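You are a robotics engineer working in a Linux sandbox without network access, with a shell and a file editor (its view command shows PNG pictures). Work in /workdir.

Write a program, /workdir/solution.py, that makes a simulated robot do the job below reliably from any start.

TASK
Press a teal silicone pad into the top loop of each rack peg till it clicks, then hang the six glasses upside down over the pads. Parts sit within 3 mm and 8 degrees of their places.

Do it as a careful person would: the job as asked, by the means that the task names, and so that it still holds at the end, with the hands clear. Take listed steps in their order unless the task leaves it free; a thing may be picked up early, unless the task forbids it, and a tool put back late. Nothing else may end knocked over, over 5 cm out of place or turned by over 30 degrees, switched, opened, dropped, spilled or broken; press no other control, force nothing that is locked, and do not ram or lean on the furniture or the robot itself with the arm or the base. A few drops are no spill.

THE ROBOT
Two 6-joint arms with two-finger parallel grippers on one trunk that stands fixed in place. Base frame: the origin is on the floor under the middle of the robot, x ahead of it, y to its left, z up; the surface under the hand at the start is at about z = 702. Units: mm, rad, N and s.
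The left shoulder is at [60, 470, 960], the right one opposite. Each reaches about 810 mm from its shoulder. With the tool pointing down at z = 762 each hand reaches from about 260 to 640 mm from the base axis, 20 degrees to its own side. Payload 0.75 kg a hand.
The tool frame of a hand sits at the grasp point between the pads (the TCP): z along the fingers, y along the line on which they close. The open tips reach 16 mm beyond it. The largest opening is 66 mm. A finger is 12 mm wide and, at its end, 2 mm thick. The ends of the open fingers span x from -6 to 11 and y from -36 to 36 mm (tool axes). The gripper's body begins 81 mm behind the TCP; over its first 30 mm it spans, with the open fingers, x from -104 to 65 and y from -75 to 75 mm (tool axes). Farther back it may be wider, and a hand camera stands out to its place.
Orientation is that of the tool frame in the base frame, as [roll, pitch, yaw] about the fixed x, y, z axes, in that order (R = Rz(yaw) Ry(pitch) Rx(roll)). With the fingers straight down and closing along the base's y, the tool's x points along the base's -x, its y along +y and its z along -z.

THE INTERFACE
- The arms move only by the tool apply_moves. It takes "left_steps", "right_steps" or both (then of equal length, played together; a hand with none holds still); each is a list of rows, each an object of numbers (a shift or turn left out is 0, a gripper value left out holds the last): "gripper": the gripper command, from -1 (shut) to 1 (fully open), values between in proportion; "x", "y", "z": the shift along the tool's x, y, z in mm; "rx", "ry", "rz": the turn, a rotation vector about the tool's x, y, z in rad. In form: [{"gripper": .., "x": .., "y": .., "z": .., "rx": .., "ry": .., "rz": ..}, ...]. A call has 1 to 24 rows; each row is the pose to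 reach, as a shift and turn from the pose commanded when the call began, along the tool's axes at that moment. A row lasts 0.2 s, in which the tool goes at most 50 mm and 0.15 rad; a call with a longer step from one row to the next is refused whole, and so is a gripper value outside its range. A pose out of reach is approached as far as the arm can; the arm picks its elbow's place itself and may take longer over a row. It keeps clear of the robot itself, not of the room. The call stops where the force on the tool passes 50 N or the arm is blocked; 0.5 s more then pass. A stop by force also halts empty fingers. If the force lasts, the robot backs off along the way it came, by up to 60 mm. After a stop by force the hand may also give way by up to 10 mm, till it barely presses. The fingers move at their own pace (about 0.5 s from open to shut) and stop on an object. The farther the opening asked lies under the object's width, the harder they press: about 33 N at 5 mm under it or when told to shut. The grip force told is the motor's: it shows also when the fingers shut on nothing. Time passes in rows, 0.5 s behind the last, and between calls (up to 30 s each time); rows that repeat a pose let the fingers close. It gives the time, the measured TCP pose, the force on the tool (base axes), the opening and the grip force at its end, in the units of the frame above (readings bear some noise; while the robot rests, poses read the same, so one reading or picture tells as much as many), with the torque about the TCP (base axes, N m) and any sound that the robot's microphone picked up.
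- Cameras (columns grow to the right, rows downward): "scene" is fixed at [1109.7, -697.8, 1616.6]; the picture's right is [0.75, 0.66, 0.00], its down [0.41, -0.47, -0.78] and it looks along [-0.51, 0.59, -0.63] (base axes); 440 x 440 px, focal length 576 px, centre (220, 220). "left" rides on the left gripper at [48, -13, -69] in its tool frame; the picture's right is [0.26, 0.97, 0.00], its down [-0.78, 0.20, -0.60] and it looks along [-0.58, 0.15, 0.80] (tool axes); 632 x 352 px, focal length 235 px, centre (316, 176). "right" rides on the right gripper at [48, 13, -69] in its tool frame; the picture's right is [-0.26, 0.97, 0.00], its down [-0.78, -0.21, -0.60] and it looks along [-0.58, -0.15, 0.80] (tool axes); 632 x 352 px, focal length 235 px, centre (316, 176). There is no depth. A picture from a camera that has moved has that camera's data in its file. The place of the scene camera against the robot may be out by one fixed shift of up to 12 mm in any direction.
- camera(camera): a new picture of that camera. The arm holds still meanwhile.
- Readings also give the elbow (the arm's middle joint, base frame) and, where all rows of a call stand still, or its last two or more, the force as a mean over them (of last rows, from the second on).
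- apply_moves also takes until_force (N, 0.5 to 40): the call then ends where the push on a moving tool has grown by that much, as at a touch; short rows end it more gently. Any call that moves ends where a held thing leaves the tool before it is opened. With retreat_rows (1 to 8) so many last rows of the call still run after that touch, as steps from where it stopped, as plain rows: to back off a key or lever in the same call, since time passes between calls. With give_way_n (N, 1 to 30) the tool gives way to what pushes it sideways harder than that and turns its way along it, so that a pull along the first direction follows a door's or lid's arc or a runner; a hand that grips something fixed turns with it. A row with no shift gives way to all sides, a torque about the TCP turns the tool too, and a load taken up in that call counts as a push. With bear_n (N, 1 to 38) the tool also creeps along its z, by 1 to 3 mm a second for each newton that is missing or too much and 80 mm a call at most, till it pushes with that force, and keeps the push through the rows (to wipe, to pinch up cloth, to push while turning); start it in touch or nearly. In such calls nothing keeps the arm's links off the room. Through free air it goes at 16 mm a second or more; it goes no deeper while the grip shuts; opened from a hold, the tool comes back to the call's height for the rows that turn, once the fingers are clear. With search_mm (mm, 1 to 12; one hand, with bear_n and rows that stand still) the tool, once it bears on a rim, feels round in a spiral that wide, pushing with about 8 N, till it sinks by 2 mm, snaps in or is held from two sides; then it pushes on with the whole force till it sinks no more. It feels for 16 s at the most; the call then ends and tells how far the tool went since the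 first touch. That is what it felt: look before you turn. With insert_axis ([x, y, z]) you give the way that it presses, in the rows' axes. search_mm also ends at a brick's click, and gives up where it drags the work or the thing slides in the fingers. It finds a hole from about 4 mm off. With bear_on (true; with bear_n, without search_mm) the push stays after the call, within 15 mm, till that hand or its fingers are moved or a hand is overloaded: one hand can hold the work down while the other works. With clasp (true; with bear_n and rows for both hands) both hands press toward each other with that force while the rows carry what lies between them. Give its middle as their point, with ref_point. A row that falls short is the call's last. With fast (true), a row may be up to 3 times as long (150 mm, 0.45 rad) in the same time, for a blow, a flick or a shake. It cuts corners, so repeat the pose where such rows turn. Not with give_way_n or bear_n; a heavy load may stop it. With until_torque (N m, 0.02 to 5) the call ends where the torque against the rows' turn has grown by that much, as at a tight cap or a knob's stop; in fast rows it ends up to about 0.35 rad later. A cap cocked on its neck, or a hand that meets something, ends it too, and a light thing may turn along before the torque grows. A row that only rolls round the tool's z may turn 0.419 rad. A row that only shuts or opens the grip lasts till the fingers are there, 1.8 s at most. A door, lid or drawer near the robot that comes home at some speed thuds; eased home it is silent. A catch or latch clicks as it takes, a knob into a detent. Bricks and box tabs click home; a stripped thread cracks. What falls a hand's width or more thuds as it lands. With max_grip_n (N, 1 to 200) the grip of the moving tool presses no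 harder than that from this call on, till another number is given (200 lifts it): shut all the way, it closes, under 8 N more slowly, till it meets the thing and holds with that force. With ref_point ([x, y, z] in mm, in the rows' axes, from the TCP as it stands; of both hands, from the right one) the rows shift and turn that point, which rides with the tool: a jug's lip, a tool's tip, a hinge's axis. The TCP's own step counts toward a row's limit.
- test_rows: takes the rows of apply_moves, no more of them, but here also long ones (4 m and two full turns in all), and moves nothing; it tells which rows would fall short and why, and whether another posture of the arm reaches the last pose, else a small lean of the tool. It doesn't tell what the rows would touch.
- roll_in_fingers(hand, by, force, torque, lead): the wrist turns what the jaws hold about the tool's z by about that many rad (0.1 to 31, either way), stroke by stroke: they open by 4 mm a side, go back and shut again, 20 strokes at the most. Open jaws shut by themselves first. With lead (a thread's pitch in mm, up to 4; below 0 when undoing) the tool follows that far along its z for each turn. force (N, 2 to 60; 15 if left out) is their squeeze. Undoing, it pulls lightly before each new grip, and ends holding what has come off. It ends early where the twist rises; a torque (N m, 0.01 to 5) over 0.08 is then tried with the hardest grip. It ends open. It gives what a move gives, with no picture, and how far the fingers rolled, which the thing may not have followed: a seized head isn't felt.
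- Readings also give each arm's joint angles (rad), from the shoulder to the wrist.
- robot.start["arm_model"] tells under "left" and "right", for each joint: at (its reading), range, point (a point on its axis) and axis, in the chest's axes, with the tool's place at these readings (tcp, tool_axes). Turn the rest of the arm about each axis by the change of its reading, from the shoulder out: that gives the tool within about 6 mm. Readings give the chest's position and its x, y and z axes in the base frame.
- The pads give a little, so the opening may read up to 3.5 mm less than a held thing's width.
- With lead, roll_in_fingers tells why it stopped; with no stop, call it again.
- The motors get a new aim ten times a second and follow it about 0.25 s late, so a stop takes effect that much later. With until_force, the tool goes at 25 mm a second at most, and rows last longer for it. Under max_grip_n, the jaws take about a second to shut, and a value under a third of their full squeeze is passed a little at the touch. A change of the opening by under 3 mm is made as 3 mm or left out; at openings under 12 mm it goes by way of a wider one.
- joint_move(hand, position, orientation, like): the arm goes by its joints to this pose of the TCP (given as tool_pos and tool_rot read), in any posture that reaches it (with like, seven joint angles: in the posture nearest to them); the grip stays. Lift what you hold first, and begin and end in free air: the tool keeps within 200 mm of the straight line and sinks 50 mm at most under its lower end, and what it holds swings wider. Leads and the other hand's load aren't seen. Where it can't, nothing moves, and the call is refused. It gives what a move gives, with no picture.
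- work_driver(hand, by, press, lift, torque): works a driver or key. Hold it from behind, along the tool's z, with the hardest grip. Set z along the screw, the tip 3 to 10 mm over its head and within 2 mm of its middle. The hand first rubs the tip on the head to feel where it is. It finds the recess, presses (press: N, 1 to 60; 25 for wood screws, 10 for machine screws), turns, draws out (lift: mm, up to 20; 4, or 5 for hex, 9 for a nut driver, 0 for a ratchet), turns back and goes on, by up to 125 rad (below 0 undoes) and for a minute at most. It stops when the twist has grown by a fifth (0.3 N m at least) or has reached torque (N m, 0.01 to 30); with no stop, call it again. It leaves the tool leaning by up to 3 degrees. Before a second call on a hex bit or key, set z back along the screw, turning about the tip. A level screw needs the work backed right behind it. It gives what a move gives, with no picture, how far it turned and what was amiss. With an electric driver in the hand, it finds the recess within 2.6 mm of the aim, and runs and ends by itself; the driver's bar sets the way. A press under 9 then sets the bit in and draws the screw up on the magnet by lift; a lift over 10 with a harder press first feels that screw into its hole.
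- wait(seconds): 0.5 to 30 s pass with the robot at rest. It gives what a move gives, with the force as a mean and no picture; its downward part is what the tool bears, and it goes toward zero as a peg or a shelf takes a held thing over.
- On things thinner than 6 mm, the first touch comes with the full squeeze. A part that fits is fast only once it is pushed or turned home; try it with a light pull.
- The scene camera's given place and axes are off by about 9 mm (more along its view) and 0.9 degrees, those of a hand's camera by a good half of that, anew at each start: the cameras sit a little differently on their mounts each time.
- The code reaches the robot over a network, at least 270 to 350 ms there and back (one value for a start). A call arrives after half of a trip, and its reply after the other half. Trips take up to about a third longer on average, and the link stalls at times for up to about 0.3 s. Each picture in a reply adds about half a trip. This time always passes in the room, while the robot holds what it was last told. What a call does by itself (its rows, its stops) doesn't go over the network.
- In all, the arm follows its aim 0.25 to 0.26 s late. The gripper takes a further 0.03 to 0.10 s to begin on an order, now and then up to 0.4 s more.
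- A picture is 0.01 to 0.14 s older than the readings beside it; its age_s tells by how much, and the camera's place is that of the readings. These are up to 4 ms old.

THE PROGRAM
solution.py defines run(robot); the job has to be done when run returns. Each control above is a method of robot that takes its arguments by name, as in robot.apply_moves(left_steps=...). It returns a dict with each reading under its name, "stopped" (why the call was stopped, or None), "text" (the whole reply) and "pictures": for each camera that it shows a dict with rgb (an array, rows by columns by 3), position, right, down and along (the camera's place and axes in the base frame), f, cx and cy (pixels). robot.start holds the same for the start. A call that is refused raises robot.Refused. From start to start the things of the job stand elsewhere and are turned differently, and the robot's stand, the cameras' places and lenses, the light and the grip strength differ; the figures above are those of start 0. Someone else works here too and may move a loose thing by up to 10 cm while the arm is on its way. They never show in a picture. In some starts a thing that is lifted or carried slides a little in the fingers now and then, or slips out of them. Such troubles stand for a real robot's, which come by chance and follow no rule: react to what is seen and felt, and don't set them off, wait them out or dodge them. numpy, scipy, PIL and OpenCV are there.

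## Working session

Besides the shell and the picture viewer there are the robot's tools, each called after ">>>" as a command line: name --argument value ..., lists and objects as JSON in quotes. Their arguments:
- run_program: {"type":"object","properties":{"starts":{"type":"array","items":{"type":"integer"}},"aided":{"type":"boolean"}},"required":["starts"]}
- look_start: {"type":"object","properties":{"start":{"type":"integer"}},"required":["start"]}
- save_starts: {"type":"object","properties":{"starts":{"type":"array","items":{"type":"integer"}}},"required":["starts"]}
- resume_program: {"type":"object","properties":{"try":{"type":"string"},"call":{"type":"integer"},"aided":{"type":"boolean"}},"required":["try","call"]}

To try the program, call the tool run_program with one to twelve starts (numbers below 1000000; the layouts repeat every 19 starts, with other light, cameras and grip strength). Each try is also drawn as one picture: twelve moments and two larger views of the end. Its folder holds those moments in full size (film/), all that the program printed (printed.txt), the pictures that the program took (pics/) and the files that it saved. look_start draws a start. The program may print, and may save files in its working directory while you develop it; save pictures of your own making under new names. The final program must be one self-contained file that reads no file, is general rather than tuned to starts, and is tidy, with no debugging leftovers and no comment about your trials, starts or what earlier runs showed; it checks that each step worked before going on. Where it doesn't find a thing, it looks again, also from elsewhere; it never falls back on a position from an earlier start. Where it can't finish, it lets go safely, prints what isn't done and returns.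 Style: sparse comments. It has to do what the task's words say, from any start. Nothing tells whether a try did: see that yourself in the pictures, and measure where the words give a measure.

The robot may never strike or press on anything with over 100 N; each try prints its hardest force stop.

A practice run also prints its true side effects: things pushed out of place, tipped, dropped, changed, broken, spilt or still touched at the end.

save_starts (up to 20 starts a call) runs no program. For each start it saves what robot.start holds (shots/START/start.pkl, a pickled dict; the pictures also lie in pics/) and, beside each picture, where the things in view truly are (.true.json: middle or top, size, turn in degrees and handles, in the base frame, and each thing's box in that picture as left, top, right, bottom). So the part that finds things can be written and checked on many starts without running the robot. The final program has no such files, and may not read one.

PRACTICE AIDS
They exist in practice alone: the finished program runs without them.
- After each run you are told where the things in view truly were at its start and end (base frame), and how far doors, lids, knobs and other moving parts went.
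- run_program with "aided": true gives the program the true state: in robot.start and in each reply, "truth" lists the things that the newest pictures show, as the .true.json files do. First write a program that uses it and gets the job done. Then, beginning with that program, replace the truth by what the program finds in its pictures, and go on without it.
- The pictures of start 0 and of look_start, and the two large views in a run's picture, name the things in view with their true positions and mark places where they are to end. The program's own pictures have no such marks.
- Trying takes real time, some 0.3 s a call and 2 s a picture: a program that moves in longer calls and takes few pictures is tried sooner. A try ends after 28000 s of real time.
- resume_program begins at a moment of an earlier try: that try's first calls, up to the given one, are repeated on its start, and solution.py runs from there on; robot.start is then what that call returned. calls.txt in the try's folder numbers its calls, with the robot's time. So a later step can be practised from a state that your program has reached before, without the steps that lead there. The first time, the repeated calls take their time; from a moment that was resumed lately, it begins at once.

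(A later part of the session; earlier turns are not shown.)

View /workdir/tmp/a.png

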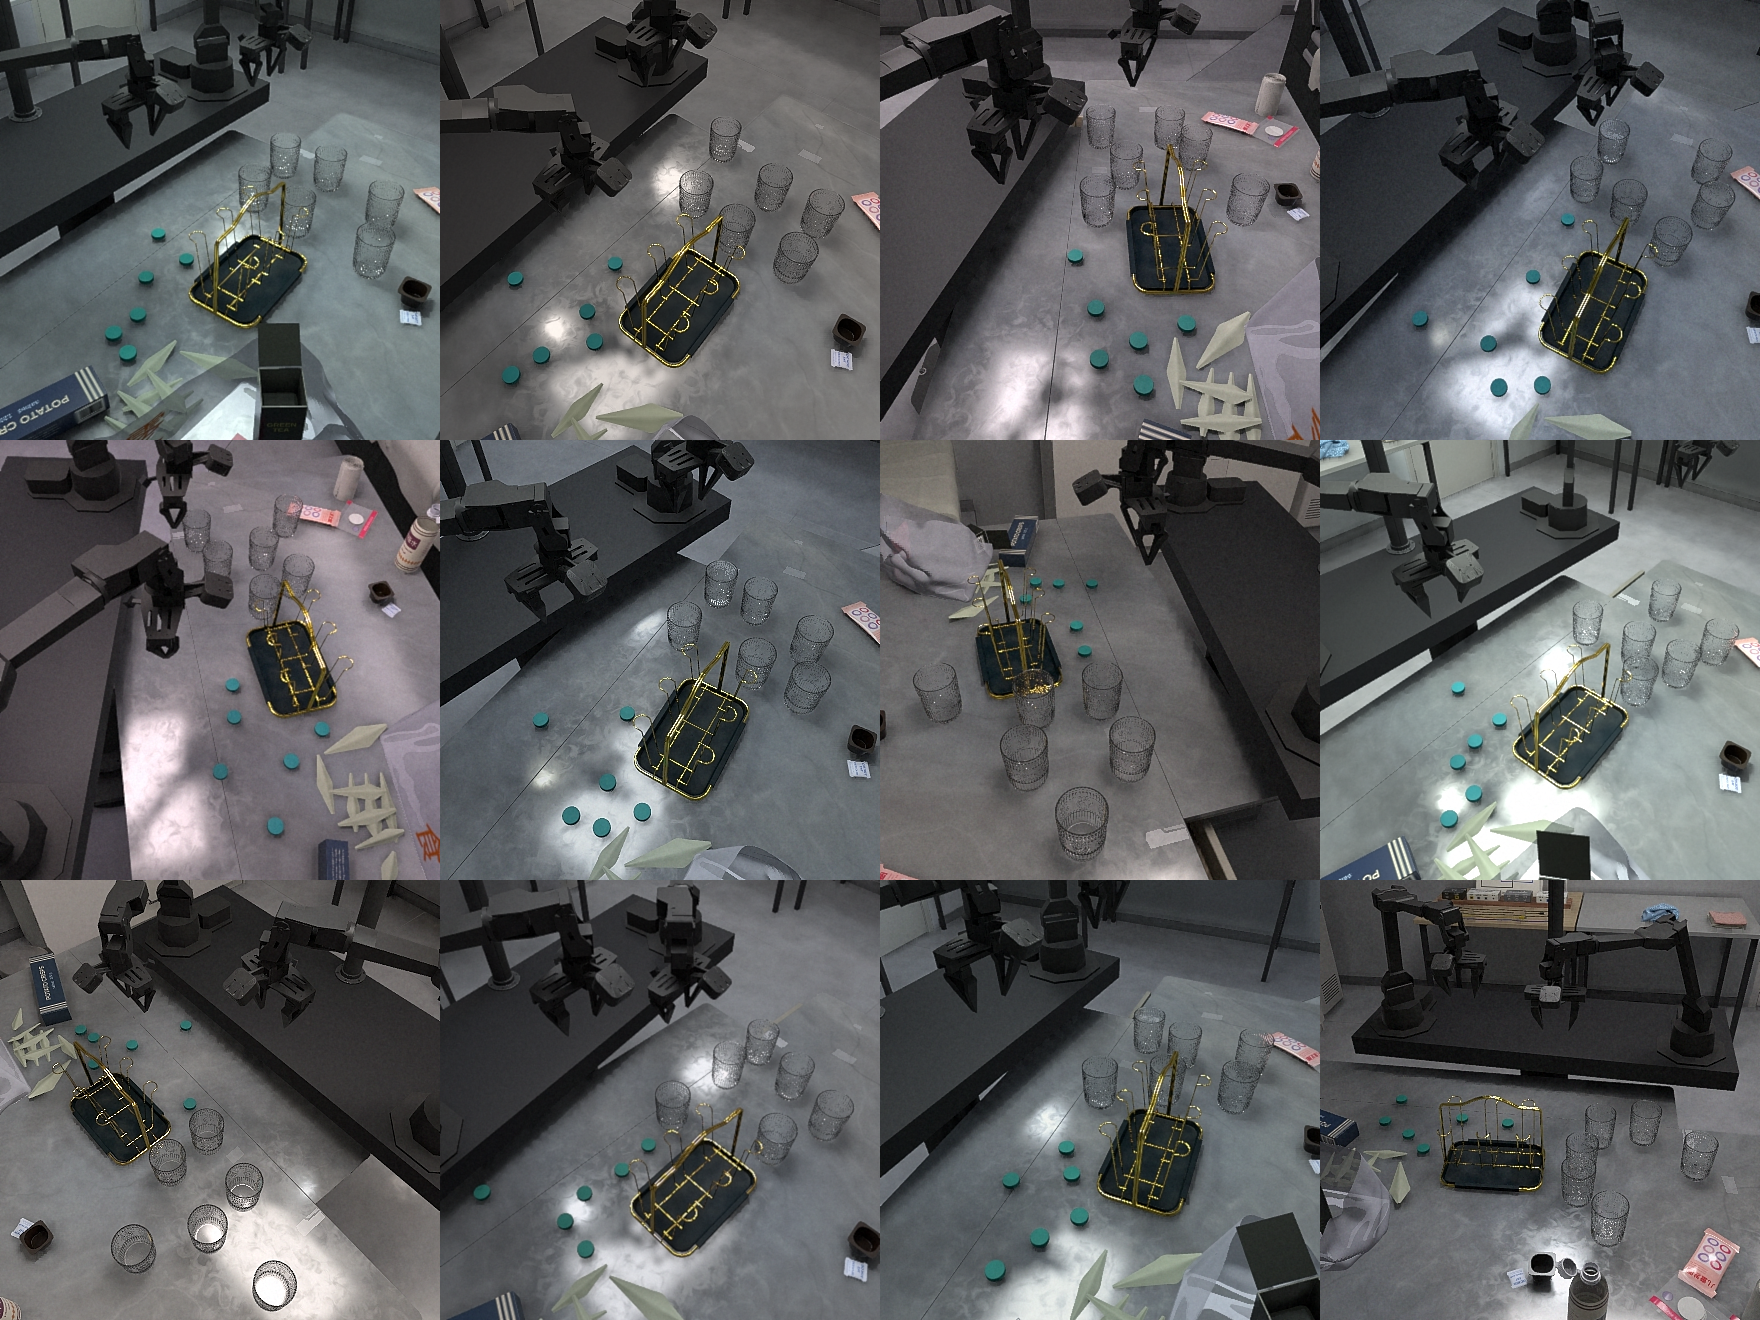

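View /workdir/tmp/b.png

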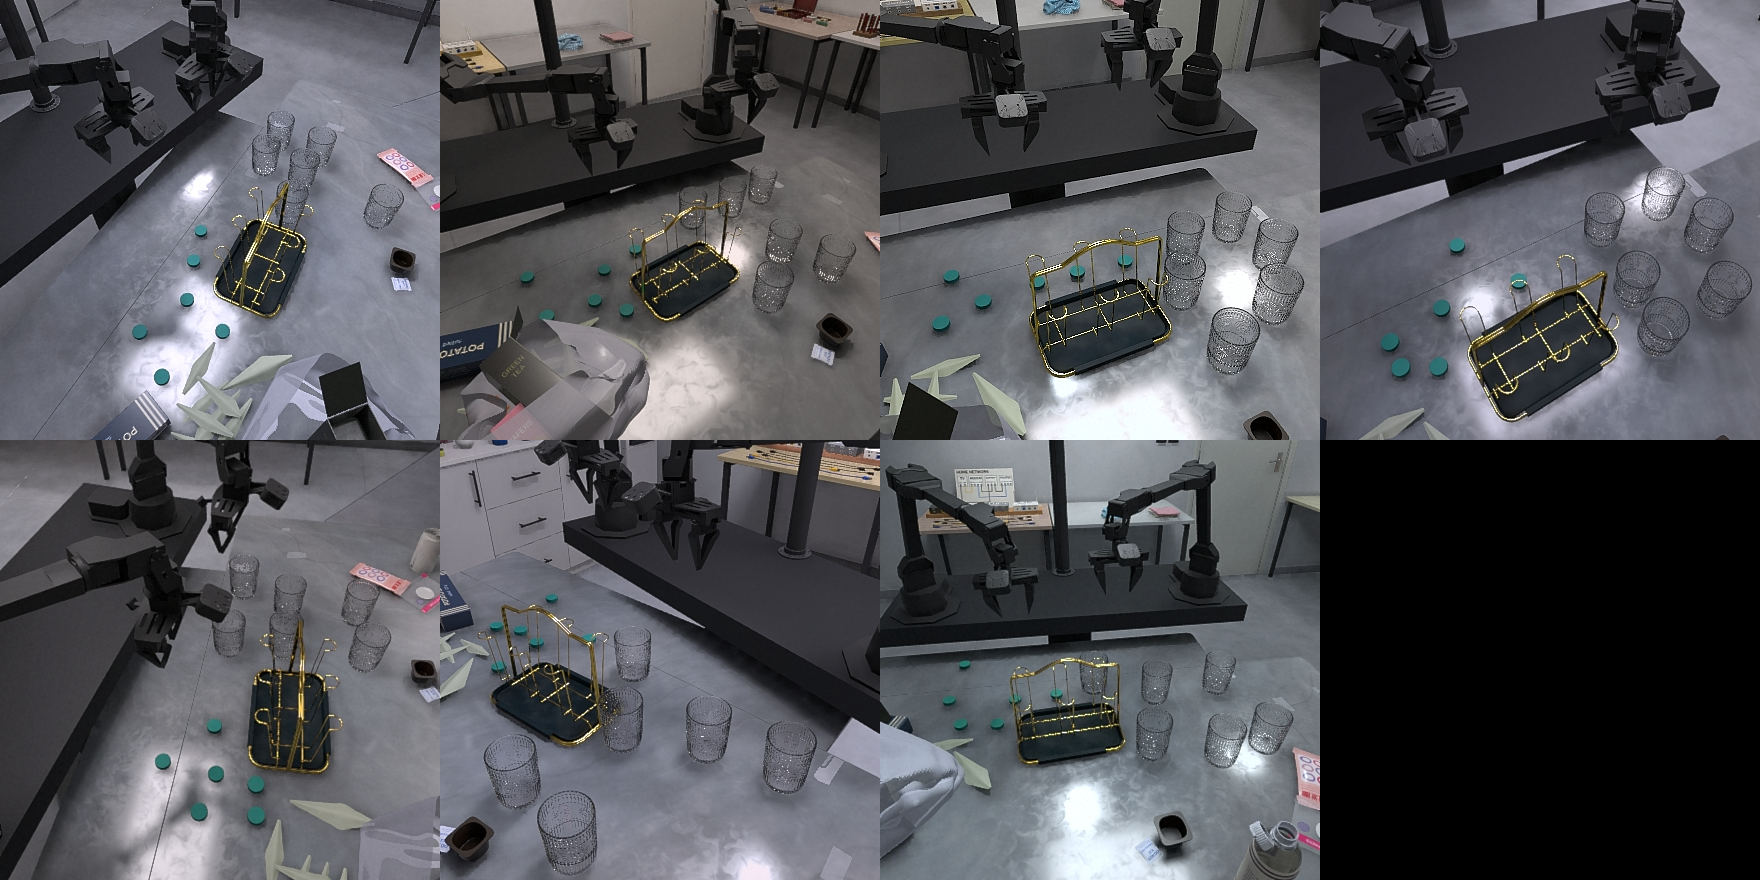

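```bash
cd /workdir && cat > kin.py <<'E'
import numpy as np
from scipy.spatial.transform import Rotation as Rot
def Rx(a): c,s=np.cos(a),np.sin(a); return np.array([[1,0,0],[0,c,-s],[0,s,c]])
def Ry(a): c,s=np.cos(a),np.sin(a); return np.array([[c,0,s],[0,1,0],[-s,0,c]])
def Rz(a): c,s=np.cos(a),np.sin(a); return np.array([[c,-s,0],[s,c,0],[0,0,1]])
def unit(v): v=np.asarray(v,float); return v/np.linalg.norm(v)
def pose(R=np.eye(3),p=(0,0,0)):
    T=np.eye(4); T[:3,:3]=R; T[:3,3]=p; return T
def inv(T): return pose(T[:3,:3].T,-T[:3,:3].T@T[:3,3])
def app(T,P): return np.asarray(P,float)@T[:3,:3].T+T[:3,3]
def rv(R): return Rot.from_matrix(R).as_rotvec()
def rm(v): return Rot.from_rotvec(v).as_matrix()
SIGN={'left':-1,'right':1}
SH={'left':np.array([60,470,960.]),'right':np.array([60,-470,960.])}
L1=np.hypot(59.55,300); A1=np.arctan2(59.55,300); L2=300.; L3=199.7
LO=np.array([-3.05,-1.815,0.035,-3.05,-1.83,-3.05]); HI=np.array([3.05,1.22,3.1,3.05,2.199,3.05])
def fk(h,q,full=False):
    s=SIGN[h]; R=Rz(s*q[0])@Ry(q[1]); e=SH[h]+R@[59.55,0,300]
    R=R@Ry(q[2]); w=e+R[:,2]*L2
    R=R@Rz(s*q[3])@Ry(q[4])@Rz(s*q[5]); T=pose(R,w+R[:,2]*L3)
    return (T,e,w) if full else T
def ik(h,T,flip=False):
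    s=SIGN[h]; w=T[:3,3]-T[:3,2]*L3-SH[h]; r=np.hypot(w[0],w[1]); d=np.linalg.norm(w)
    c=(d*d-L1*L1-L2*L2)/(2*L1*L2)
    if abs(c)>1: return None
    b=np.arccos(c); az=np.arctan2(w[1],w[0])
    q1=np.arctan2(r,w[2])-np.arctan2(L2*np.sin(b),L1+L2*np.cos(b))-A1; q2=b+A1
    M=(Rz(az)@Ry(q1+q2)).T@T[:3,:3]
    k=-1 if flip else 1
    q4=k*np.arccos(np.clip(M[2,2],-1,1))
    q3=np.arctan2(k*M[1,2],k*M[0,2]); q5=np.arctan2(k*M[2,1],-k*M[2,0])
    return np.array([s*az,q1,q2,s*q3,q4,s*q5])
def qof(r,h): q=r[h+'_joint angles']; return np.array(q[:2]+q[3:])
def Tof(r,h): return pose(Rot.from_euler('xyz',r[h+'_tool_rot']).as_matrix(),r[h+'_tool_pos'])
def aim(az,el,roll=0):
    "tool z at azimuth az, el below the level; roll 0: tool x on the under side"
    return Rz(az)@Ry(np.pi/2+el)@Rz(roll)
def azim(h,p): return np.arctan2(p[1]-SH[h][1],p[0]-SH[h][0])
def camT(p): 
    R=np.array([p['right'],p['down'],p['along']],float).T; u,_,v=np.linalg.svd(R)
    return pose(u@v,p['position'])
E
python3 -c "
from kin import *
import pickle
np.set_printoptions(precision=3,suppress=True)
for s in [0,1,2,7]:
  d=pickle.load(open(f'shots/{s}/start.pkl','rb'))
  for h in SH:
    T=Tof(d,h);q=qof(d,h);D=inv(T)@fk(h,q);print(D[:3,3],rv(D[:3,:3]),ik(h,T)-q); C=inv(T)@camT(d['pictures'][h]); print(C[:3].T.ravel())
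"
cat > dev.py <<'E'
from kin import *
import pickle
np.set_printoptions(precision=3,suppress=True,linewidth=160)
D=np.pi/180
class Bot:
    def __init__(s,robot):
        s.r=robot; s.last=robot.start; s.cmd={h:Tof(robot.start,h) for h in SH}; s.log=[]
    def T(s,h): return Tof(s.last,h)
    def q(s,h): return qof(s.last,h)
    def rows(s,h,Ts,g=None):
        out=[]
        for T in Ts:
            d=inv(s.cmd[h])@T; v=rv(d[:3,:3]); row=dict(zip(('x','y','z','rx','ry','rz'),map(float,[*d[:3,3],*v])))
            if g is not None: row['gripper']=float(g)
            out.append(row)
        return out
    def play(s,h,Ts,g=None,**kw):
        for i in range(0,len(Ts),24):
            c=Ts[i:i+24]
            s.last=s.r.apply_moves(**{h+'_steps':s.rows(h,c,g)},**kw); s.cmd[h]=c[-1]
            if s.last['stopped']:
                print('STOP',s.last['stopped']); s.cmd[h]=s.T(h); break
        return s.last
    def line(s,h,T,g=None,step=40,turn=0.13,hold=0,**kw):
        A=s.cmd[h]; v=rv(A[:3,:3].T@T[:3,:3]); d=T[:3,3]-A[:3,3]
        n=max(1,int(np.ceil(max(np.linalg.norm(d)/step,np.linalg.norm(v)/turn))))
        return s.play(h,[pose(A[:3,:3]@rm(v*k/n),A[:3,3]+d*k/n) for k in range(1,n+1)]+[T]*hold,g,**kw)
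    def show(s,h,tag=''):
        T=s.T(h);C=s.cmd[h]
        print(tag,h,'t',s.last['time'],'pos',T[:3,3],'err',T[:3,3]-C[:3,3],rv(T[:3,:3]@C[:3,:3].T)/D,'q',s.q(h),'F',s.last[h+'_force'],'w',s.last[h+'_width'],s.last[h+'_grip_force'])
    def pic(s,c,tag=''):
        r=s.r.camera(camera=c); s.log.append((tag,c,r,s.last)); pickle.dump(s.log,open('log.pkl','wb')); return r
E
cat > solution.py <<'E'
import sys,os; sys.path.insert(0,'/workdir')
from dev import *
def run(robot):
    print(os.getcwd())
    b=Bot(robot)
    h='right'
    r=b.line(h,b.cmd[h],hold=2); print(r['text']); print(r.keys(), r['pictures'].keys()); b.show(h)
    for p,el,roll in [((400,-150,980),50,0),((450,-100,930),60,0),((440,-60,900),80,0)]:
        b.line(h,pose(aim(azim(h,p),el*D,roll),p)); b.show(h)
        r=b.pic(h)
    print(r['text'],r.keys())
    for p,el,roll in [((370,-170,900),90,0),((380,-165,740),90,0),((380,-165,735),110,0)]:
        b.line(h,pose(aim(azim(h,p),el*D,roll),p)); b.show(h)
        r=b.pic(h)
    b.line(h,pose(aim(azim(h,p),90*D,roll),(380,-165,950))); b.show(h)
    b.pic('scene')
E
```

```text
[0.14  0.543 0.316] [-0.002  0.002  0.002] [ 0.    -0.001 -0.     0.001 -0.002  0.002]
[  0.255   0.967  -0.     -0.775   0.205  -0.597  -0.577   0.153   0.802
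  47.649 -13.03  -70.296]
[-0.636  0.008 -0.1  ] [ 0.    -0.     0.001] [ 0.001 -0.002  0.004  0.001 -0.002  0.   ]
[ -0.257   0.967   0.001  -0.775  -0.205  -0.598  -0.577  -0.154   0.802
  47.684  13.483 -68.902]
[-0.2   -0.247 -0.069] [ 0.001 -0.     0.002] [ 0.    -0.     0.001 -0.001  0.001  0.003]
[  0.254   0.967  -0.     -0.776   0.204  -0.597  -0.577   0.152   0.803
  47.848 -13.187 -70.28 ]
[ 0.062  0.04  -0.147] [-0.001  0.001 -0.001] [ 0.001  0.     0.    -0.002 -0.     0.002]
[ -0.256   0.967  -0.001  -0.776  -0.206  -0.596  -0.576  -0.152   0.803
  47.788  13.051 -68.978]
[ 0.269  0.126 -0.014] [ 0.001  0.002 -0.   ] [ 0.001 -0.     0.    -0.002 -0.002  0.001]
[  0.256   0.967   0.001  -0.776   0.206  -0.596  -0.576   0.152   0.803
  47.743 -13.071 -70.648]
[ 0.31  -0.116 -0.353] [-0.001  0.002 -0.001] [ 0.     0.001 -0.    -0.002 -0.001  0.001]
[ -0.257   0.966   0.001  -0.776  -0.206  -0.597  -0.577  -0.154   0.802
  48.162  13.069 -68.744]
[ 0.577  0.143 -0.112] [-0.002 -0.    -0.001] [ 0.001  0.002 -0.002  0.001  0.002 -0.   ]
[  0.257   0.966  -0.     -0.775   0.206  -0.597  -0.577   0.154   0.802
  48.346 -13.225 -70.585]
[-0.29  -0.002  0.062] [0.001 0.001 0.001] [ 0.    -0.002  0.002  0.    -0.002 -0.   ]
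[ -0.256   0.967   0.001  -0.776  -0.205  -0.597  -0.576  -0.153   0.803
  48.424  13.232 -68.72 ]
```

>>> run_program --starts '[0]' --aided true

```text
start 0: the program ran to its end; ended at 17 s after 15 calls; force stops 0; side effects: none; picture: runs/003_start0/film.png
truly, at the start (base frame, mm): embossed glass middle [382.0, 405.0, 754.0], turned -75.0 degrees; embossed glass middle [507.0, 433.0, 754.0], turned -70.0 degrees; embossed glass middle [414.0, 233.0, 754.0], turned -18.0 degrees; embossed glass middle [552.0, 224.0, 754.0], turned 31.0 degrees; embossed glass middle [694.0, 382.0, 754.0], turned 76.0 degrees; embossed glass middle [756.0, 221.0, 754.0], turned -162.0 degrees; silicone pad middle [433.0, -37.0, 709.0], turned 77.0 degrees; silicone pad middle [472.0, -287.0, 709.0], turned -97.0 degrees; silicone pad middle [320.0, -17.0, 709.0], turned -104.0 degrees; silicone pad middle [406.0, -137.0, 709.0], turned 27.0 degrees; silicone pad middle [473.0, -222.0, 709.0], turned 86.0 degrees; silicone pad middle [531.0, -302.0, 709.0], turned -85.0 degrees; glass rack middle [574.0, 17.0, 816.0], turned -85.0 degrees; drip tray middle [574.0, 17.0, 709.0], turned -85.0 degrees; folded paper middle [580.0, -283.0, 707.0], its own corners [[577.0, -220.0, 714.0], [576.0, -346.0, 702.0], [583.0, -346.0, 702.0], [583.0, -220.0, 714.0]], 100% lying open
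truly, at the end (base frame, mm): embossed glass middle [382.0, 405.0, 754.0], turned -75.0 degrees; embossed glass middle [507.0, 433.0, 754.0], turned -70.0 degrees; embossed glass middle [414.0, 233.0, 754.0], turned -18.0 degrees; embossed glass middle [552.0, 224.0, 754.0], turned 31.0 degrees; embossed glass middle [694.0, 382.0, 754.0], turned 76.0 degrees; embossed glass middle [756.0, 221.0, 754.0], turned -162.0 degrees; silicone pad middle [433.0, -37.0, 709.0], turned 77.0 degrees; silicone pad middle [472.0, -287.0, 709.0], turned -97.0 degrees; silicone pad middle [320.0, -17.0, 709.0], turned -104.0 degrees; silicone pad middle [406.0, -137.0, 709.0], turned 27.0 degrees; silicone pad middle [473.0, -222.0, 709.0], turned 86.0 degrees; silicone pad middle [531.0, -302.0, 709.0], turned -85.0 degrees; glass rack middle [574.0, 17.0, 816.0], turned -85.0 degrees; folded paper middle [580.0, -283.0, 707.0], its own corners [[577.0, -220.0, 714.0], [576.0, -346.0, 702.0], [583.0, -346.0, 702.0], [583.0, -220.0, 714.0]], 100% lying open; drip tray middle [574.0, 17.0, 709.0], turned -85.0 degrees; folded paper middle [629.0, -329.0, 705.0], its own corners [[642.0, -268.0, 702.0], [611.0, -388.0, 709.0], [618.0, -390.0, 709.0], [647.0, -270.0, 702.0]], 100% lying open
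ean force: [-1.21, 0.48, -0.26]
left_torque: [-0.06, 0.05, -0.02]
left_width: 66.0
left_grip_force: 0.1
left_joint angles: [0.497, -0.01, 0.0, 1.714, -0.002, 1.461, 0.494]
left_elbow: [109.9, 443.0, 1260.9]
right_tool_pos: [345.6, -62.5, 1014.9]
right_tool_rot: [-3.124, -0.014, -3.136]
right_force: [0.8, 3.2, 2.1]
right_mean force: [1.52, 2.35, 1.1]
right_torque: [-0.09, -0.01, -0.03]
right_width: 66.0
right_grip_force: 0.0
right_joint angles: [0.958, 0.532, 0.0, 0.951, 0.002, 1.681, 0.953]
right_elbow: [176.9, -303.1, 1188.1]
right joints allow a turn about the tool's z of: [2.094, -4.014]
chest position: [-0.1, 0.1, 959.8]
chest axes: [[1.0, 0.0, 0.0], [0.0, 1.0, 0.0], [0.0, 0.0, 1.0]]
dict_keys(['stopped', 'text', 'time', 'left_tool_pos', 'left_tool_rot', 'left_force', 'left_mean force', 'left_torque', 'left_width', 'left_grip_force', 'left_joint angles', 'left_elbow', 'right_tool_pos', 'right_tool_rot', 'right_force', 'right_mean force', 'right_torque', 'right_width', 'right_grip_force', 'right_joint angles', 'right_elbow', "right joints allow a turn about the tool's z of", 'chest position', 'chest axes', 'truth', 'pictures']) dict_keys([])
 right t 1.3 pos [ 345.6  -62.5 1014.9] err [0.  0.4 0. ] [ 0.057  0.    -0.001] q [0.958 0.532 0.951 0.002 1.681 0.953] F [0.8, 3.2, 2.1] w 66.0 0.0
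 right t 3.8 pos [ 398.8 -147.1  977.4] err [-1.2  2.9 -2.6] [-0.179  0.55   0.233] q [ 0.761  0.031  1.974  0.005  0.447 -0.002] F [5.1, 6.5, -0.2] w 66.0 0.0
 right t 5.6 pos [ 446.  -102.1  930. ] err [-4.  -2.1  0. ] [ 0.034 -0.078  0.413] q [ 0.759  0.346  1.634  0.005  0.639 -0.01 ] F [-6.5, -6.8, -1.4] w 66.0 0.1
 right t 7.5 pos [439.8 -62.4 901.3] err [-0.2 -2.4  1.3] [ 0.116  0.169 -0.237] q [ 0.819  0.651  1.134  0.003  1.182 -0.002] F [-7.1, -8.4, -1.8] w 66.0 0.2
taken dict_keys(['stopped', 'text', 'taken', 'truth', 'pictures'])
 right t 9.5 pos [ 370.9 -168.8  898.5] err [ 0.9  1.2 -1.5] [0.069 0.307 0.205] q [ 0.766  0.354  1.637  0.005  1.155 -0.009] F [5.1, 6.7, -1.1] w 66.0 0.0
 right t 11.8 pos [ 379.5 -161.7  746. ] err [-0.5  3.3  6. ] [0.43  0.015 0.47 ] q [ 0.764  0.667  1.696  0.007  0.775 -0.01 ] F [-3.6, -2.8, 2.0] w 66.0 0.0
 right t 13.6 pos [ 378.6 -162.8  738.4] err [-1.4  2.2  3.4] [ 0.617 -0.208  0.189] q [ 0.766  0.878  1.333  0.005  1.271 -0.003] F [-7.0, -5.8, 2.9] w 66.0 0.0
 right t 16.1 pos [ 379.4 -163.6  941.8] err [-0.6  1.4 -8.2] [-0.486  0.804  0.296] q [ 0.763  0.344  1.501  0.003  1.314 -0.005] F [1.7, 2.3, -2.7] w 66.0 0.1
```

```bash
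cd /workdir && ls -R runs/003_start0 | head -50; head -5 runs/003_start0/printed.txt; cat runs/003_start0/calls.txt | cut -c1-200
cat > mont.py <<'E'
import sys
from PIL import Image, ImageDraw
def mont(fs,cols=2,scale=1.0,out='tmp/a.png'):
    ims=[Image.open(f).convert('RGB') if isinstance(f,str) else Image.fromarray(f) for f in fs]
    w=int(max(i.width for i in ims)*scale);h=int(max(i.height for i in ims)*scale)
    W=Image.new('RGB',(w*cols,h*((len(ims)+cols-1)//cols)))
    for k,i in enumerate(ims):
        i=i.resize((int(i.width*scale),int(i.height*scale)),Image.LANCZOS)
        if isinstance(fs[k],str): ImageDraw.Draw(i).text((3,3),fs[k].split('/')[-1],fill=(255,255,0))
        W.paste(i,(w*(k%cols),h*(k//cols)))
    W.save(out)
if __name__=='__main__': mont(sys.argv[3:],int(sys.argv[1]),float(sys.argv[2]))
E
python3 mont.py 2 1.4 $(ls runs/003_start0/pics/*right.png | tail -6)
```

```text
runs/003_start0:
calls.txt
film
film.png
log.pkl
pics
printed.txt
solution.py

runs/003_start0/film:
00_0s.png
01_0s.png
02_6s.png
03_6s.png
04_6s.png
05_12s.png
06_12s.png
07_16s.png
08_16s.png
09_16s.png
10_17s.png
11_17s.png

runs/003_start0/pics:
000_left.json
000_left.png
000_right.json
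000_right.png
000_scene.json
000_scene.png
003_right.json
003_right.png
006_right.json
006_right.png
008_right.json
008_right.png
010_right.json
010_right.png
013_right.json
013_right.png
015_right.json
015_right.png
017_scene.json
017_scene.png
/workdir/runs/003_start0
time: 1.3
left_tool_pos: [367.3, 303.6, 1021.4]
left_tool_rot: [3.129, -0.018, 3.14]
left_force: [-1.5, 0.8, 0.3]
1 1.3 s apply_moves
2 3.8 s apply_moves
3 4.1 s camera
4 5.6 s apply_moves
5 5.9 s camera
6 7.5 s apply_moves
7 7.8 s camera
8 9.5 s apply_moves
9 9.8 s camera
10 11.8 s apply_moves
11 12.1 s camera
12 13.6 s apply_moves
13 13.9 s camera
14 16.1 s apply_moves
15 16.4 s camera
```

View /workdir/tmp/a.png

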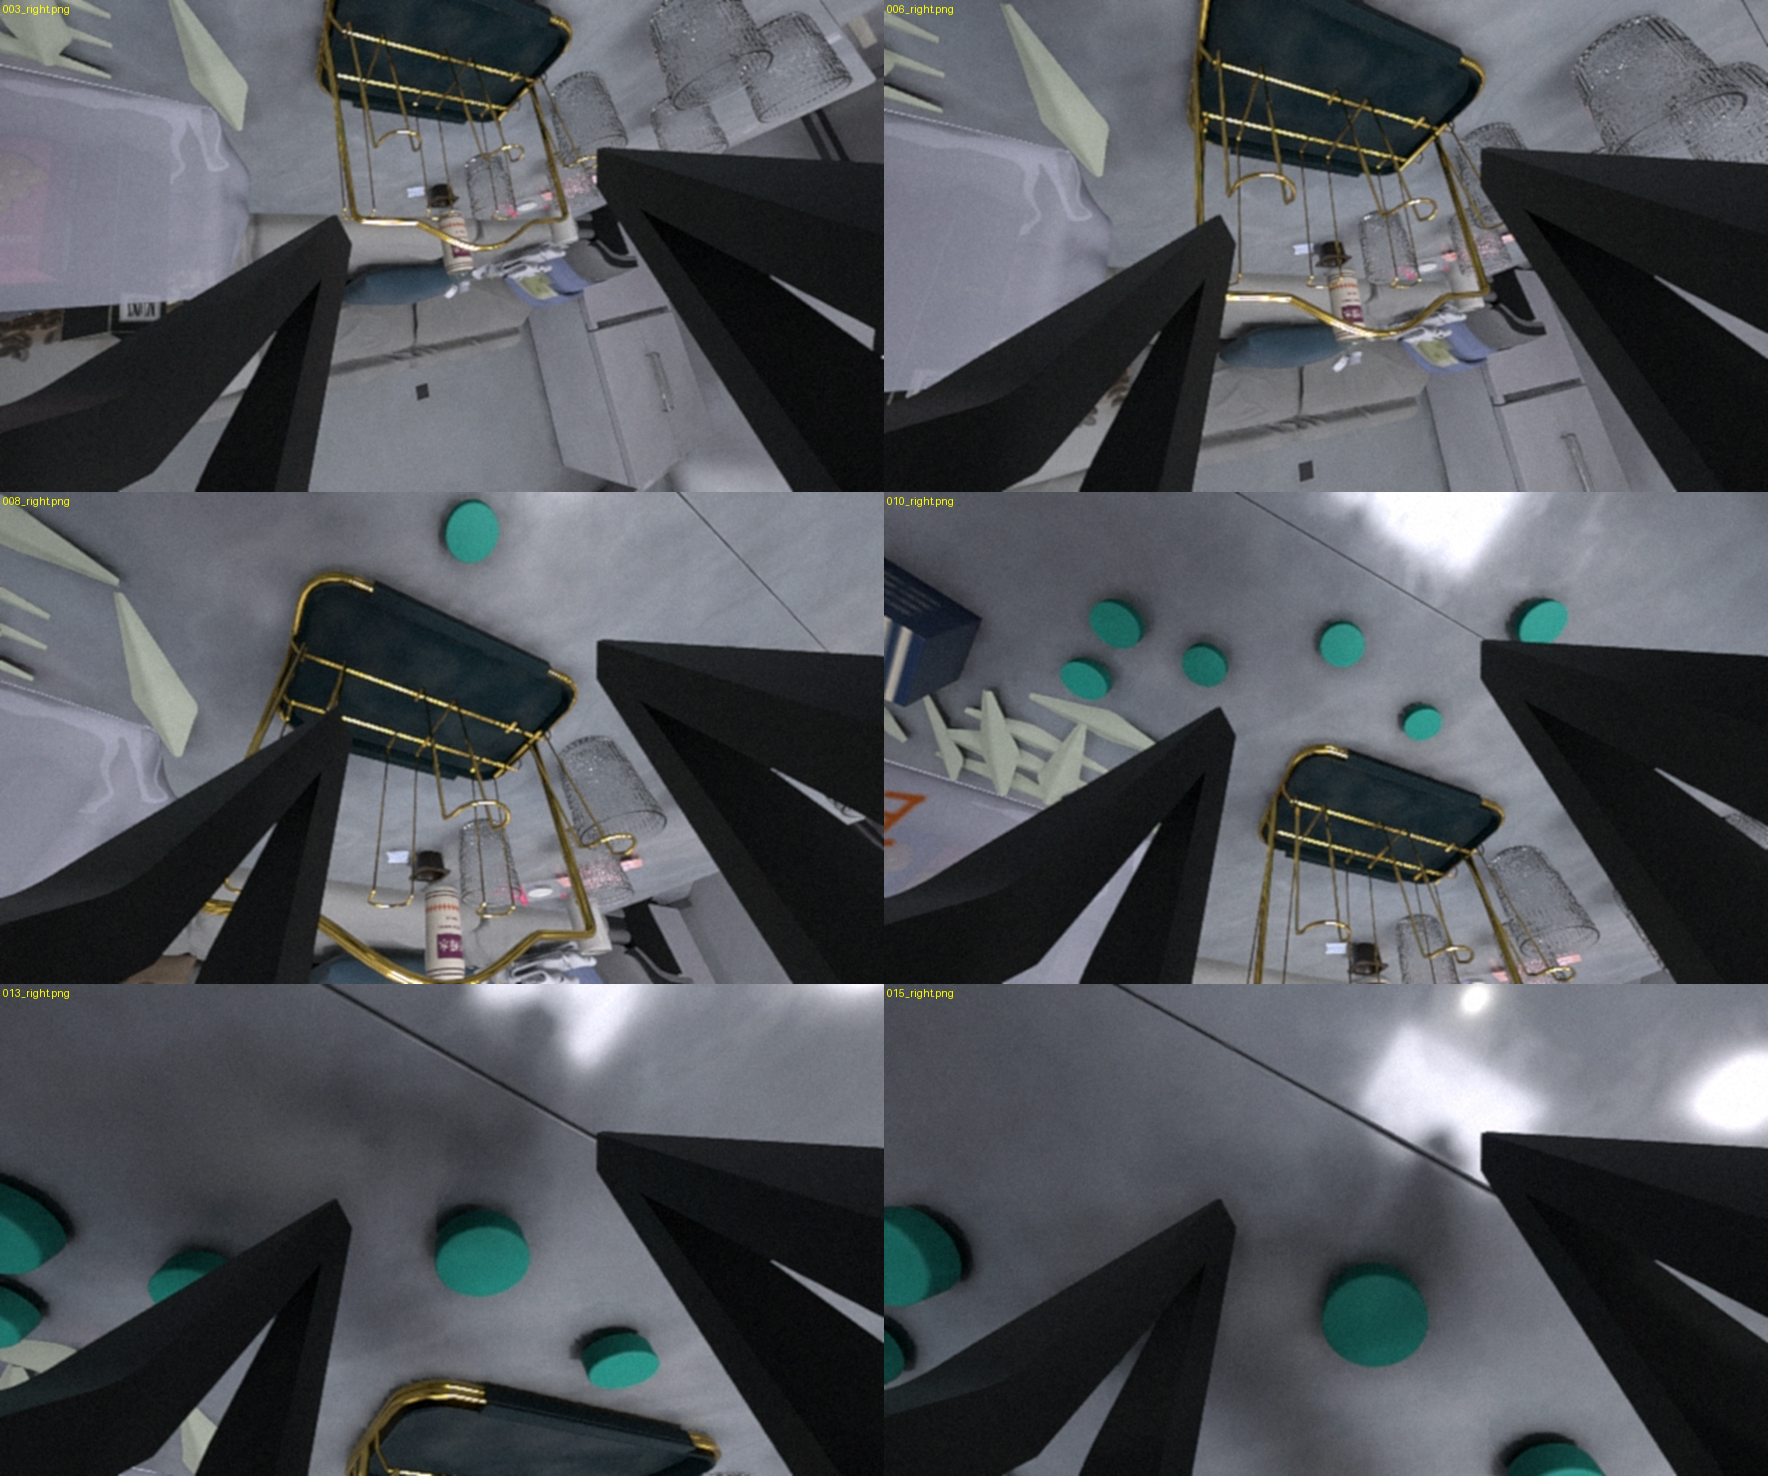

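```bash
cd /workdir && cat >> dev.py <<'E'
    def joint(s,h,T,g=None,flip=False,hold=0,q1=None):
        q0=min((ik(h,s.cmd[h],f) for f in (False,True)),key=lambda q:np.abs(q-s.q(h)).sum()) if ik(h,s.cmd[h]) is not None else s.q(h)
        if q1 is None: q1=ik(h,T,flip)
        assert q1 is not None,'unreachable'
        if (q1<LO).any() or (q1>HI).any(): print('LIMIT',q1)
        for n in range(1,200):
            Ts=[s.cmd[h]]+[fk(h,q0+(q1-q0)*k/n) for k in range(1,n+1)]
            if all(np.linalg.norm(a[:3,3]-b[:3,3])<47 and np.linalg.norm(rv(a[:3,:3].T@b[:3,:3]))<0.14 for a,b in zip(Ts,Ts[1:])): break
        return s.play(h,Ts[1:]+Ts[-1:]*hold,g)
def P(h,p,el,roll=0,daz=0): return pose(aim(azim(h,p)+daz*D,el*D,roll*D),p)
E
cat > solution.py <<'E'
import sys,os; sys.path.insert(0,'/workdir')
from dev import *
def run(robot):
    b=Bot(robot)
    h='right'
    for p,el,roll in [((480,-80,1030),70,0),((560,-100,1030),50,90),((620,-60,1030),40,170),((650,-20,1040),15,170),((680,-150,1000),30,90),((660,-150,900),30,90),((560,-170,880),40,0),((540,-170,900),40,90),((470,-90,900),30,170),((440,-60,880),30,90),((420,20,880),60,0),((420,20,900),40,-90),((420,20,1000),40,-170),((300,-250,1000),80,0)]:
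        b.joint(h,P(h,p,el,roll)); b.show(h); b.pic(h)
    h='left'
    for p,el,roll in [((480,120,1030),70,0),((560,130,1030),50,-90),((620,100,1030),40,-170),((660,60,1040),15,-170),((680,180,1000),30,-90),((650,170,930),30,-90),((540,200,900),40,0),((450,130,930),30,-170),((420,60,900),60,0),((420,20,920),40,90),((420,20,1000),40,170),((500,300,1100),50,170),((600,300,1050),40,170),((450,330,1050),100,0),((330,330,930),70,0)]:
        b.joint(h,P(h,p,el,roll)); b.show(h); b.pic(h)
    h='right'
    b.joint(h,P(h,(406,-137,780),90)); b.show(h); b.pic(h)
    b.line(h,P(h,(406,-137,723),90),step=15); b.show(h); b.pic(h)
    b.line(h,b.cmd[h],g=-1,hold=2); b.show(h); b.pic(h)
    b.line(h,P(h,(406,-137,780),90),step=15); b.show(h); b.pic(h)
    b.joint(h,P(h,(330,-20,1000),90)); b.show(h); b.pic(h)
    b.joint('left',P('left',(330,110,1020),45)); b.pic('left')
    b.joint('left',P('left',(310,50,1020),35)); b.pic('left')
    b.joint(h,P(h,(330,-20,1000),90,60)); b.pic('left')
    b.joint(h,P(h,(330,-20,1000),50,0)); b.pic('left')
    b.joint('left',P('left',(260,160,1100),35)); b.pic('left')
    b.pic('scene')
E
```

```text
(no output)
```

>>> run_program --starts '[0]' --aided true

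```text
start 0: the program ran to its end; ended at 116 s after 81 calls; force stops 0; side effects: peg pad is still touched; picture: runs/004_start0/film.png
truly, at the start (base frame, mm): embossed glass middle [382.0, 405.0, 754.0], turned -75.0 degrees; embossed glass middle [507.0, 433.0, 754.0], turned -70.0 degrees; embossed glass middle [414.0, 233.0, 754.0], turned -18.0 degrees; embossed glass middle [552.0, 224.0, 754.0], turned 31.0 degrees; embossed glass middle [694.0, 382.0, 754.0], turned 76.0 degrees; embossed glass middle [756.0, 221.0, 754.0], turned -162.0 degrees; silicone pad middle [433.0, -37.0, 709.0], turned 77.0 degrees; silicone pad middle [472.0, -287.0, 709.0], turned -97.0 degrees; silicone pad middle [320.0, -17.0, 709.0], turned -104.0 degrees; silicone pad middle [406.0, -137.0, 709.0], turned 27.0 degrees; silicone pad middle [473.0, -222.0, 709.0], turned 86.0 degrees; silicone pad middle [531.0, -302.0, 709.0], turned -85.0 degrees; glass rack middle [574.0, 17.0, 816.0], turned -85.0 degrees; drip tray middle [574.0, 17.0, 709.0], turned -85.0 degrees; folded paper middle [580.0, -283.0, 707.0], its own corners [[577.0, -220.0, 714.0], [576.0, -346.0, 702.0], [583.0, -346.0, 702.0], [583.0, -220.0, 714.0]], 100% lying open
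truly, at the end (base frame, mm): embossed glass middle [382.0, 405.0, 754.0], turned -75.0 degrees; embossed glass middle [507.0, 433.0, 754.0], turned -70.0 degrees; embossed glass middle [414.0, 233.0, 754.0], turned -18.0 degrees; embossed glass middle [552.0, 224.0, 754.0], turned 31.0 degrees; embossed glass middle [694.0, 382.0, 754.0], turned 76.0 degrees; embossed glass middle [756.0, 221.0, 754.0], turned -162.0 degrees; silicone pad middle [433.0, -37.0, 709.0], turned 77.0 degrees; silicone pad middle [472.0, -287.0, 709.0], turned -97.0 degrees; silicone pad middle [320.0, -17.0, 709.0], turned -104.0 degrees; silicone pad middle [335.0, -9.0, 982.0], turned 37.0 degrees; silicone pad middle [473.0, -222.0, 709.0], turned 86.0 degrees; silicone pad middle [531.0, -302.0, 709.0], turned -85.0 degrees; glass rack middle [574.0, 17.0, 816.0], turned -85.0 degrees; drip tray middle [574.0, 17.0, 709.0], turned -85.0 degrees; folded paper middle [675.0, -202.0, 707.0], its own corners [[598.0, -230.0, 702.0], [705.0, -219.0, 702.0], [689.0, -170.0, 702.0], [596.0, -224.0, 702.0]], 100% lying open; folded paper middle [580.0, -283.0, 707.0], its own corners [[577.0, -220.0, 714.0], [576.0, -346.0, 702.0], [583.0, -346.0, 702.0], [583.0, -220.0, 714.0]], 100% lying open
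truly, parts that move: tea box flap turns from 0 (shut) to 160 (open) degrees: 147.8 at the start, 147.8 to 147.8 on the way, 147.8 at the end; bottle flip cap turns from 0 (shut) to 150 (open) degrees: 138.2 at the start, 138.2 to 138.2 on the way, 138.2 at the end
[11.1, -5.0, -2.4] w 66.0 0.0
 left t 65.6 pos [651.6 172.4 924.2] err [ 1.6  2.4 -5.8] [0.274 0.542 0.241] q [0.466 0.632 1.426 0.047 0.045 1.524] F [6.2, -2.6, -0.4] w 66.0 0.1
 left t 69.3 pos [542.9 201.5 893. ] err [ 2.9  1.5 -7. ] [0.195 0.786 0.833] q [ 0.51   0.393  1.869 -0.309  0.023  0.318] F [7.7, -5.0, -4.5] w 66.0 0.1
LIMIT [ 0.717  0.236  2.1   -3.142  0.242 -0.175]
 left t 76.4 pos [452.6 131.2 924. ] err [ 2.6  1.2 -6. ] [0.57  0.667 1.027] q [ 0.717  0.251  2.093 -3.074  0.236 -0.232] F [6.3, -3.9, -3.0] w 66.0 0.1
 left t 77.9 pos [452.6 131.1 924. ] err [32.6 71.1 24. ] [-90.89   83.507 125.962] q [ 0.717  0.251  2.093 -3.075  0.236 -0.232] F [6.8, -4.6, -2.4] w 66.0 0.0
 left t 81.5 pos [453.  152.5 903.6] err [ 33.  132.5 -16.4] [ 84.506 -79.698 -96.395] q [ 0.702  0.25   2.044 -1.421  0.059 -2.909] F [-2.3, 2.3, 0.7] w 66.0 0.0
 left t 84.6 pos [395.2 176.1 894.9] err [ -24.8  156.1 -105.1] [ 78.719 -74.402 -86.439] q [ 0.766  0.126  2.286 -2.412  0.159 -3.046] F [5.1, -5.7, -2.3] w 66.0 0.1
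 left t 86.0 pos [379.3 157.6 912. ] err [-120.7 -142.4 -188. ] [  92.75   -58.151 -113.37 ] q [ 0.829  0.084  2.292 -2.323  0.171 -3.072] F [4.1, -3.9, -2.8] w 66.0 0.0
 left t 87.9 pos [400.2  78.  844.8] err [-199.8 -222.  -205.2] [  93.139  -57.434 -112.441] q [ 0.86   0.422  1.99  -2.978  0.061 -2.34 ] F [-5.6, 4.3, 1.9] w 66.0 0.1
 left t 90.4 pos [390.9  76.8 838.7] err [ -59.1 -253.2 -211.3] [-40.004 -28.642  30.252] q [ 0.873  0.424  1.986 -3.009  0.016 -2.246] F [-3.3, 0.7, 3.6] w 66.0 0.2
 left t 91.8 pos [391.   76.6 838.6] err [  61.  -253.4  -91.4] [-36.442   3.138  29.525] q [ 0.873  0.426  1.986 -3.005  0.016 -2.236] F [-4.7, 3.1, 3.2] w 66.0 0.1
 right t 94.5 pos [ 403.9 -139.6  783.5] err [-2.1 -2.6  3.5] [-0.05   0.349 -0.096] q [ 0.764  0.674  1.517  0.005  0.956 -0.003] F [-6.0, -6.2, 1.6] w 66.0 0.0
 right t 96.6 pos [ 405.1 -138.1  727.4] err [-0.9 -1.1  4.4] [ 0.029  0.267 -0.096] q [ 0.764  0.796  1.504  0.005  0.845 -0.003] F [-6.0, -6.5, 4.2] w 66.0 0.1
 right t 98.7 pos [ 406.1 -136.9  727.2] err [0.1 0.1 4.2] [ 0.347 -0.065 -0.324] q [0.764 0.796 1.504 0.005 0.836 0.   ] F [-3.8, -4.2, 2.9] w 30.8 33.3
 right t 100.7 pos [ 404.4 -138.7  772.3] err [-1.6 -1.7 -7.7] [-0.327  0.639 -0.326] q [0.764 0.703 1.504 0.003 0.948 0.   ] F [4.1, 3.9, -4.5] w 30.8 32.7
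 right t 103.2 pos [328.7 -19.4 985. ] err [ -1.3   0.6 -15. ] [-1.178  0.598  0.128] q [ 1.035  0.656  0.836 -0.002  1.672  0.   ] F [0.5, -0.5, -4.4] w 30.8 32.4
```

```bash
cd /workdir && head -22 runs/004_start0/printed.txt; python3 mont.py 3 1.0 $(ls runs/004_start0/pics/*right.png | tail -n +2 | head -15); cp tmp/a.png tmp/b.png;  python3 mont.py 3 1.0 $(ls runs/004_start0/pics/*left.png | tail -n +2 | head -9) $(ls runs/004_start0/pics/*right.png | tail -n 4|head -3) $(ls runs/004_start0/pics/*left.png | tail -n 3)
```

```text
 right t 2.1 pos [ 476.6  -82.5 1029.5] err [-3.4 -2.5 -0.5] [-0.091  0.623 -0.261] q [0.747 0.534 0.935 0.005 1.333 0.003] F [-7.4, -5.3, -1.9] w 66.0 0.0
 right t 5.9 pos [ 559.2  -97.1 1019.3] err [ -0.8   2.9 -10.7] [-0.59   1.171  0.64 ] q [0.639 0.511 1.117 0.012 0.838 1.557] F [11.7, 9.5, 2.2] w 66.0 0.0
 right t 9.4 pos [ 616.2  -58.3 1028.7] err [-3.8  1.7 -1.3] [-0.287  0.538  0.639] q [0.635 0.709 0.829 0.012 0.74  2.953] F [-13.2, -9.6, -3.1] w 66.0 0.0
 right t 11.4 pos [ 651.2  -22.  1045.7] err [ 1.2 -2.   5.7] [ 0.242  0.222 -0.402] q [ 0.649  0.766  0.929 -0.019  0.138  2.991] F [0.6, 0.2, 2.9] w 66.0 0.0
 right t 14.7 pos [ 679.8 -146.8  984.6] err [ -0.2   3.2 -15.4] [ 0.221  1.571 -0.005] q [0.478 0.686 1.108 0.024 0.325 1.56 ] F [13.6, 6.9, -1.1] w 66.0 0.1
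 right t 16.5 pos [ 664.1 -151.5  907.4] err [ 4.1 -1.5  7.4] [ 0.699  0.149 -0.56 ] q [0.485 0.724 1.325 0.087 0.042 1.496] F [1.2, 0.8, 3.2] w 66.0 0.1
 right t 20.2 pos [ 560.5 -170.3  871.4] err [ 0.5 -0.3 -8.6] [ 0.001  0.775 -0.731] q [ 0.541  0.515  1.74  -0.216  0.026  0.23 ] F [7.1, 6.4, -4.3] w 66.0 0.1
 right t 24.2 pos [ 541.7 -171.3  892.5] err [ 1.7 -1.3 -7.5] [ 0.278  0.854 -0.077] q [0.55  0.431 1.806 0.323 0.045 1.253] F [7.2, 3.6, -2.8] w 66.0 0.1
LIMIT [ 0.747  0.408  1.947  3.142  0.261 -0.175]
 right t 27.7 pos [472.3 -91.  894.1] err [ 2.3 -1.  -5.9] [-0.144  0.882  0.491] q [ 0.735  0.422  1.939  3.053  0.255 -0.093] F [6.1, 6.0, -3.3] w 66.0 0.0
LIMIT [ 0.823  0.456  1.954  3.142  0.316 -1.571]
 right t 31.2 pos [445.1 -60.9 887. ] err [ 5.1 -0.9  7. ] [1.099 0.31  0.044] q [ 0.808  0.447  1.944  3.067  0.309 -1.494] F [0.8, -0.9, 2.3] w 66.0 0.1
 right t 35.6 pos [420.2  17.3 879.9] err [ 0.2 -2.7 -0.1] [-0.002  0.534 -0.475] q [ 0.932  0.646  1.302  0.01   0.675 -0.003] F [-5.6, -10.4, 0.6] w 66.0 0.1
 right t 39.3 pos [421.1  18.8 891. ] err [ 1.1 -1.2 -9. ] [-0.558  0.697 -0.306] q [ 0.935  0.543  1.607 -0.005  0.134 -1.562] F [5.8, 8.7, -3.1] w 66.0 0.1
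 right t 42.6 pos [421.1  16.6 984.9] err [  1.1  -3.4 -15.1] [-1.253  1.256 -0.659] q [ 0.934  0.403  1.489 -0.009  0.408 -2.95 ] F [-0.1, 0.0, -5.2] w 66.0 0.1
 right t 48.6 pos [ 301.4 -248.1  999.3] err [ 1.4  1.9 -0.7] [ 0.395 -0.295  0.512] q [ 0.74  -0.195  2.004  0.005  1.152 -0.012] F [4.1, 5.5, 0.4] w 66.0 0.0
 left t 51.2 pos [ 477.3  120.7 1029.5] err [-2.7  0.7 -0.5] [0.664 0.497 0.364] q [ 0.7    0.428  1.11  -0.007  1.269  0.01 ] F [-7.4, 7.0, -4.3] w 66.0 0.0
 left t 55.0 pos [ 558.8  127.7 1026.7] err [-1.2 -2.3 -3.3] [ 0.833  0.298 -0.8  ] q [0.602 0.431 1.227 0.    0.796 1.557] F [5.4, -4.2, 2.0] w 66.0 0.1
 left t 58.5 pos [ 617.4   98.8 1026.1] err [-2.6 -1.2 -3.9] [ 0.85  0.66 -0.53] q [0.588 0.604 1.021 0.    0.66  2.958] F [-10.8, 7.6, -2.2] w 66.0 0.0
 left t 60.5 pos [ 662.2   63.4 1041.9] err [2.2 3.4 1.9] [0.311 0.034 0.163] q [0.593 0.702 1.058 0.023 0.077 2.937] F [1.3, -0.2, 2.5] w 66.0 0.1
 left t 63.8 pos [680.8 176.8 985.1] err [  0.8  -3.2 -14.9] [ 0.179  1.599 -0.047] q [0.44  0.635 1.194 0.007 0.291 1.571] F [11.1, -5.0, -2.4] w 66.0 0.0
 left t 65.6 pos [651.6 172.4 924.2] err [ 1.6  2.4 -5.8] [0.274 0.542 0.241] q [0.466 0.632 1.426 0.047 0.045 1.524] F [6.2, -2.6, -0.4] w 66.0 0.1
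```

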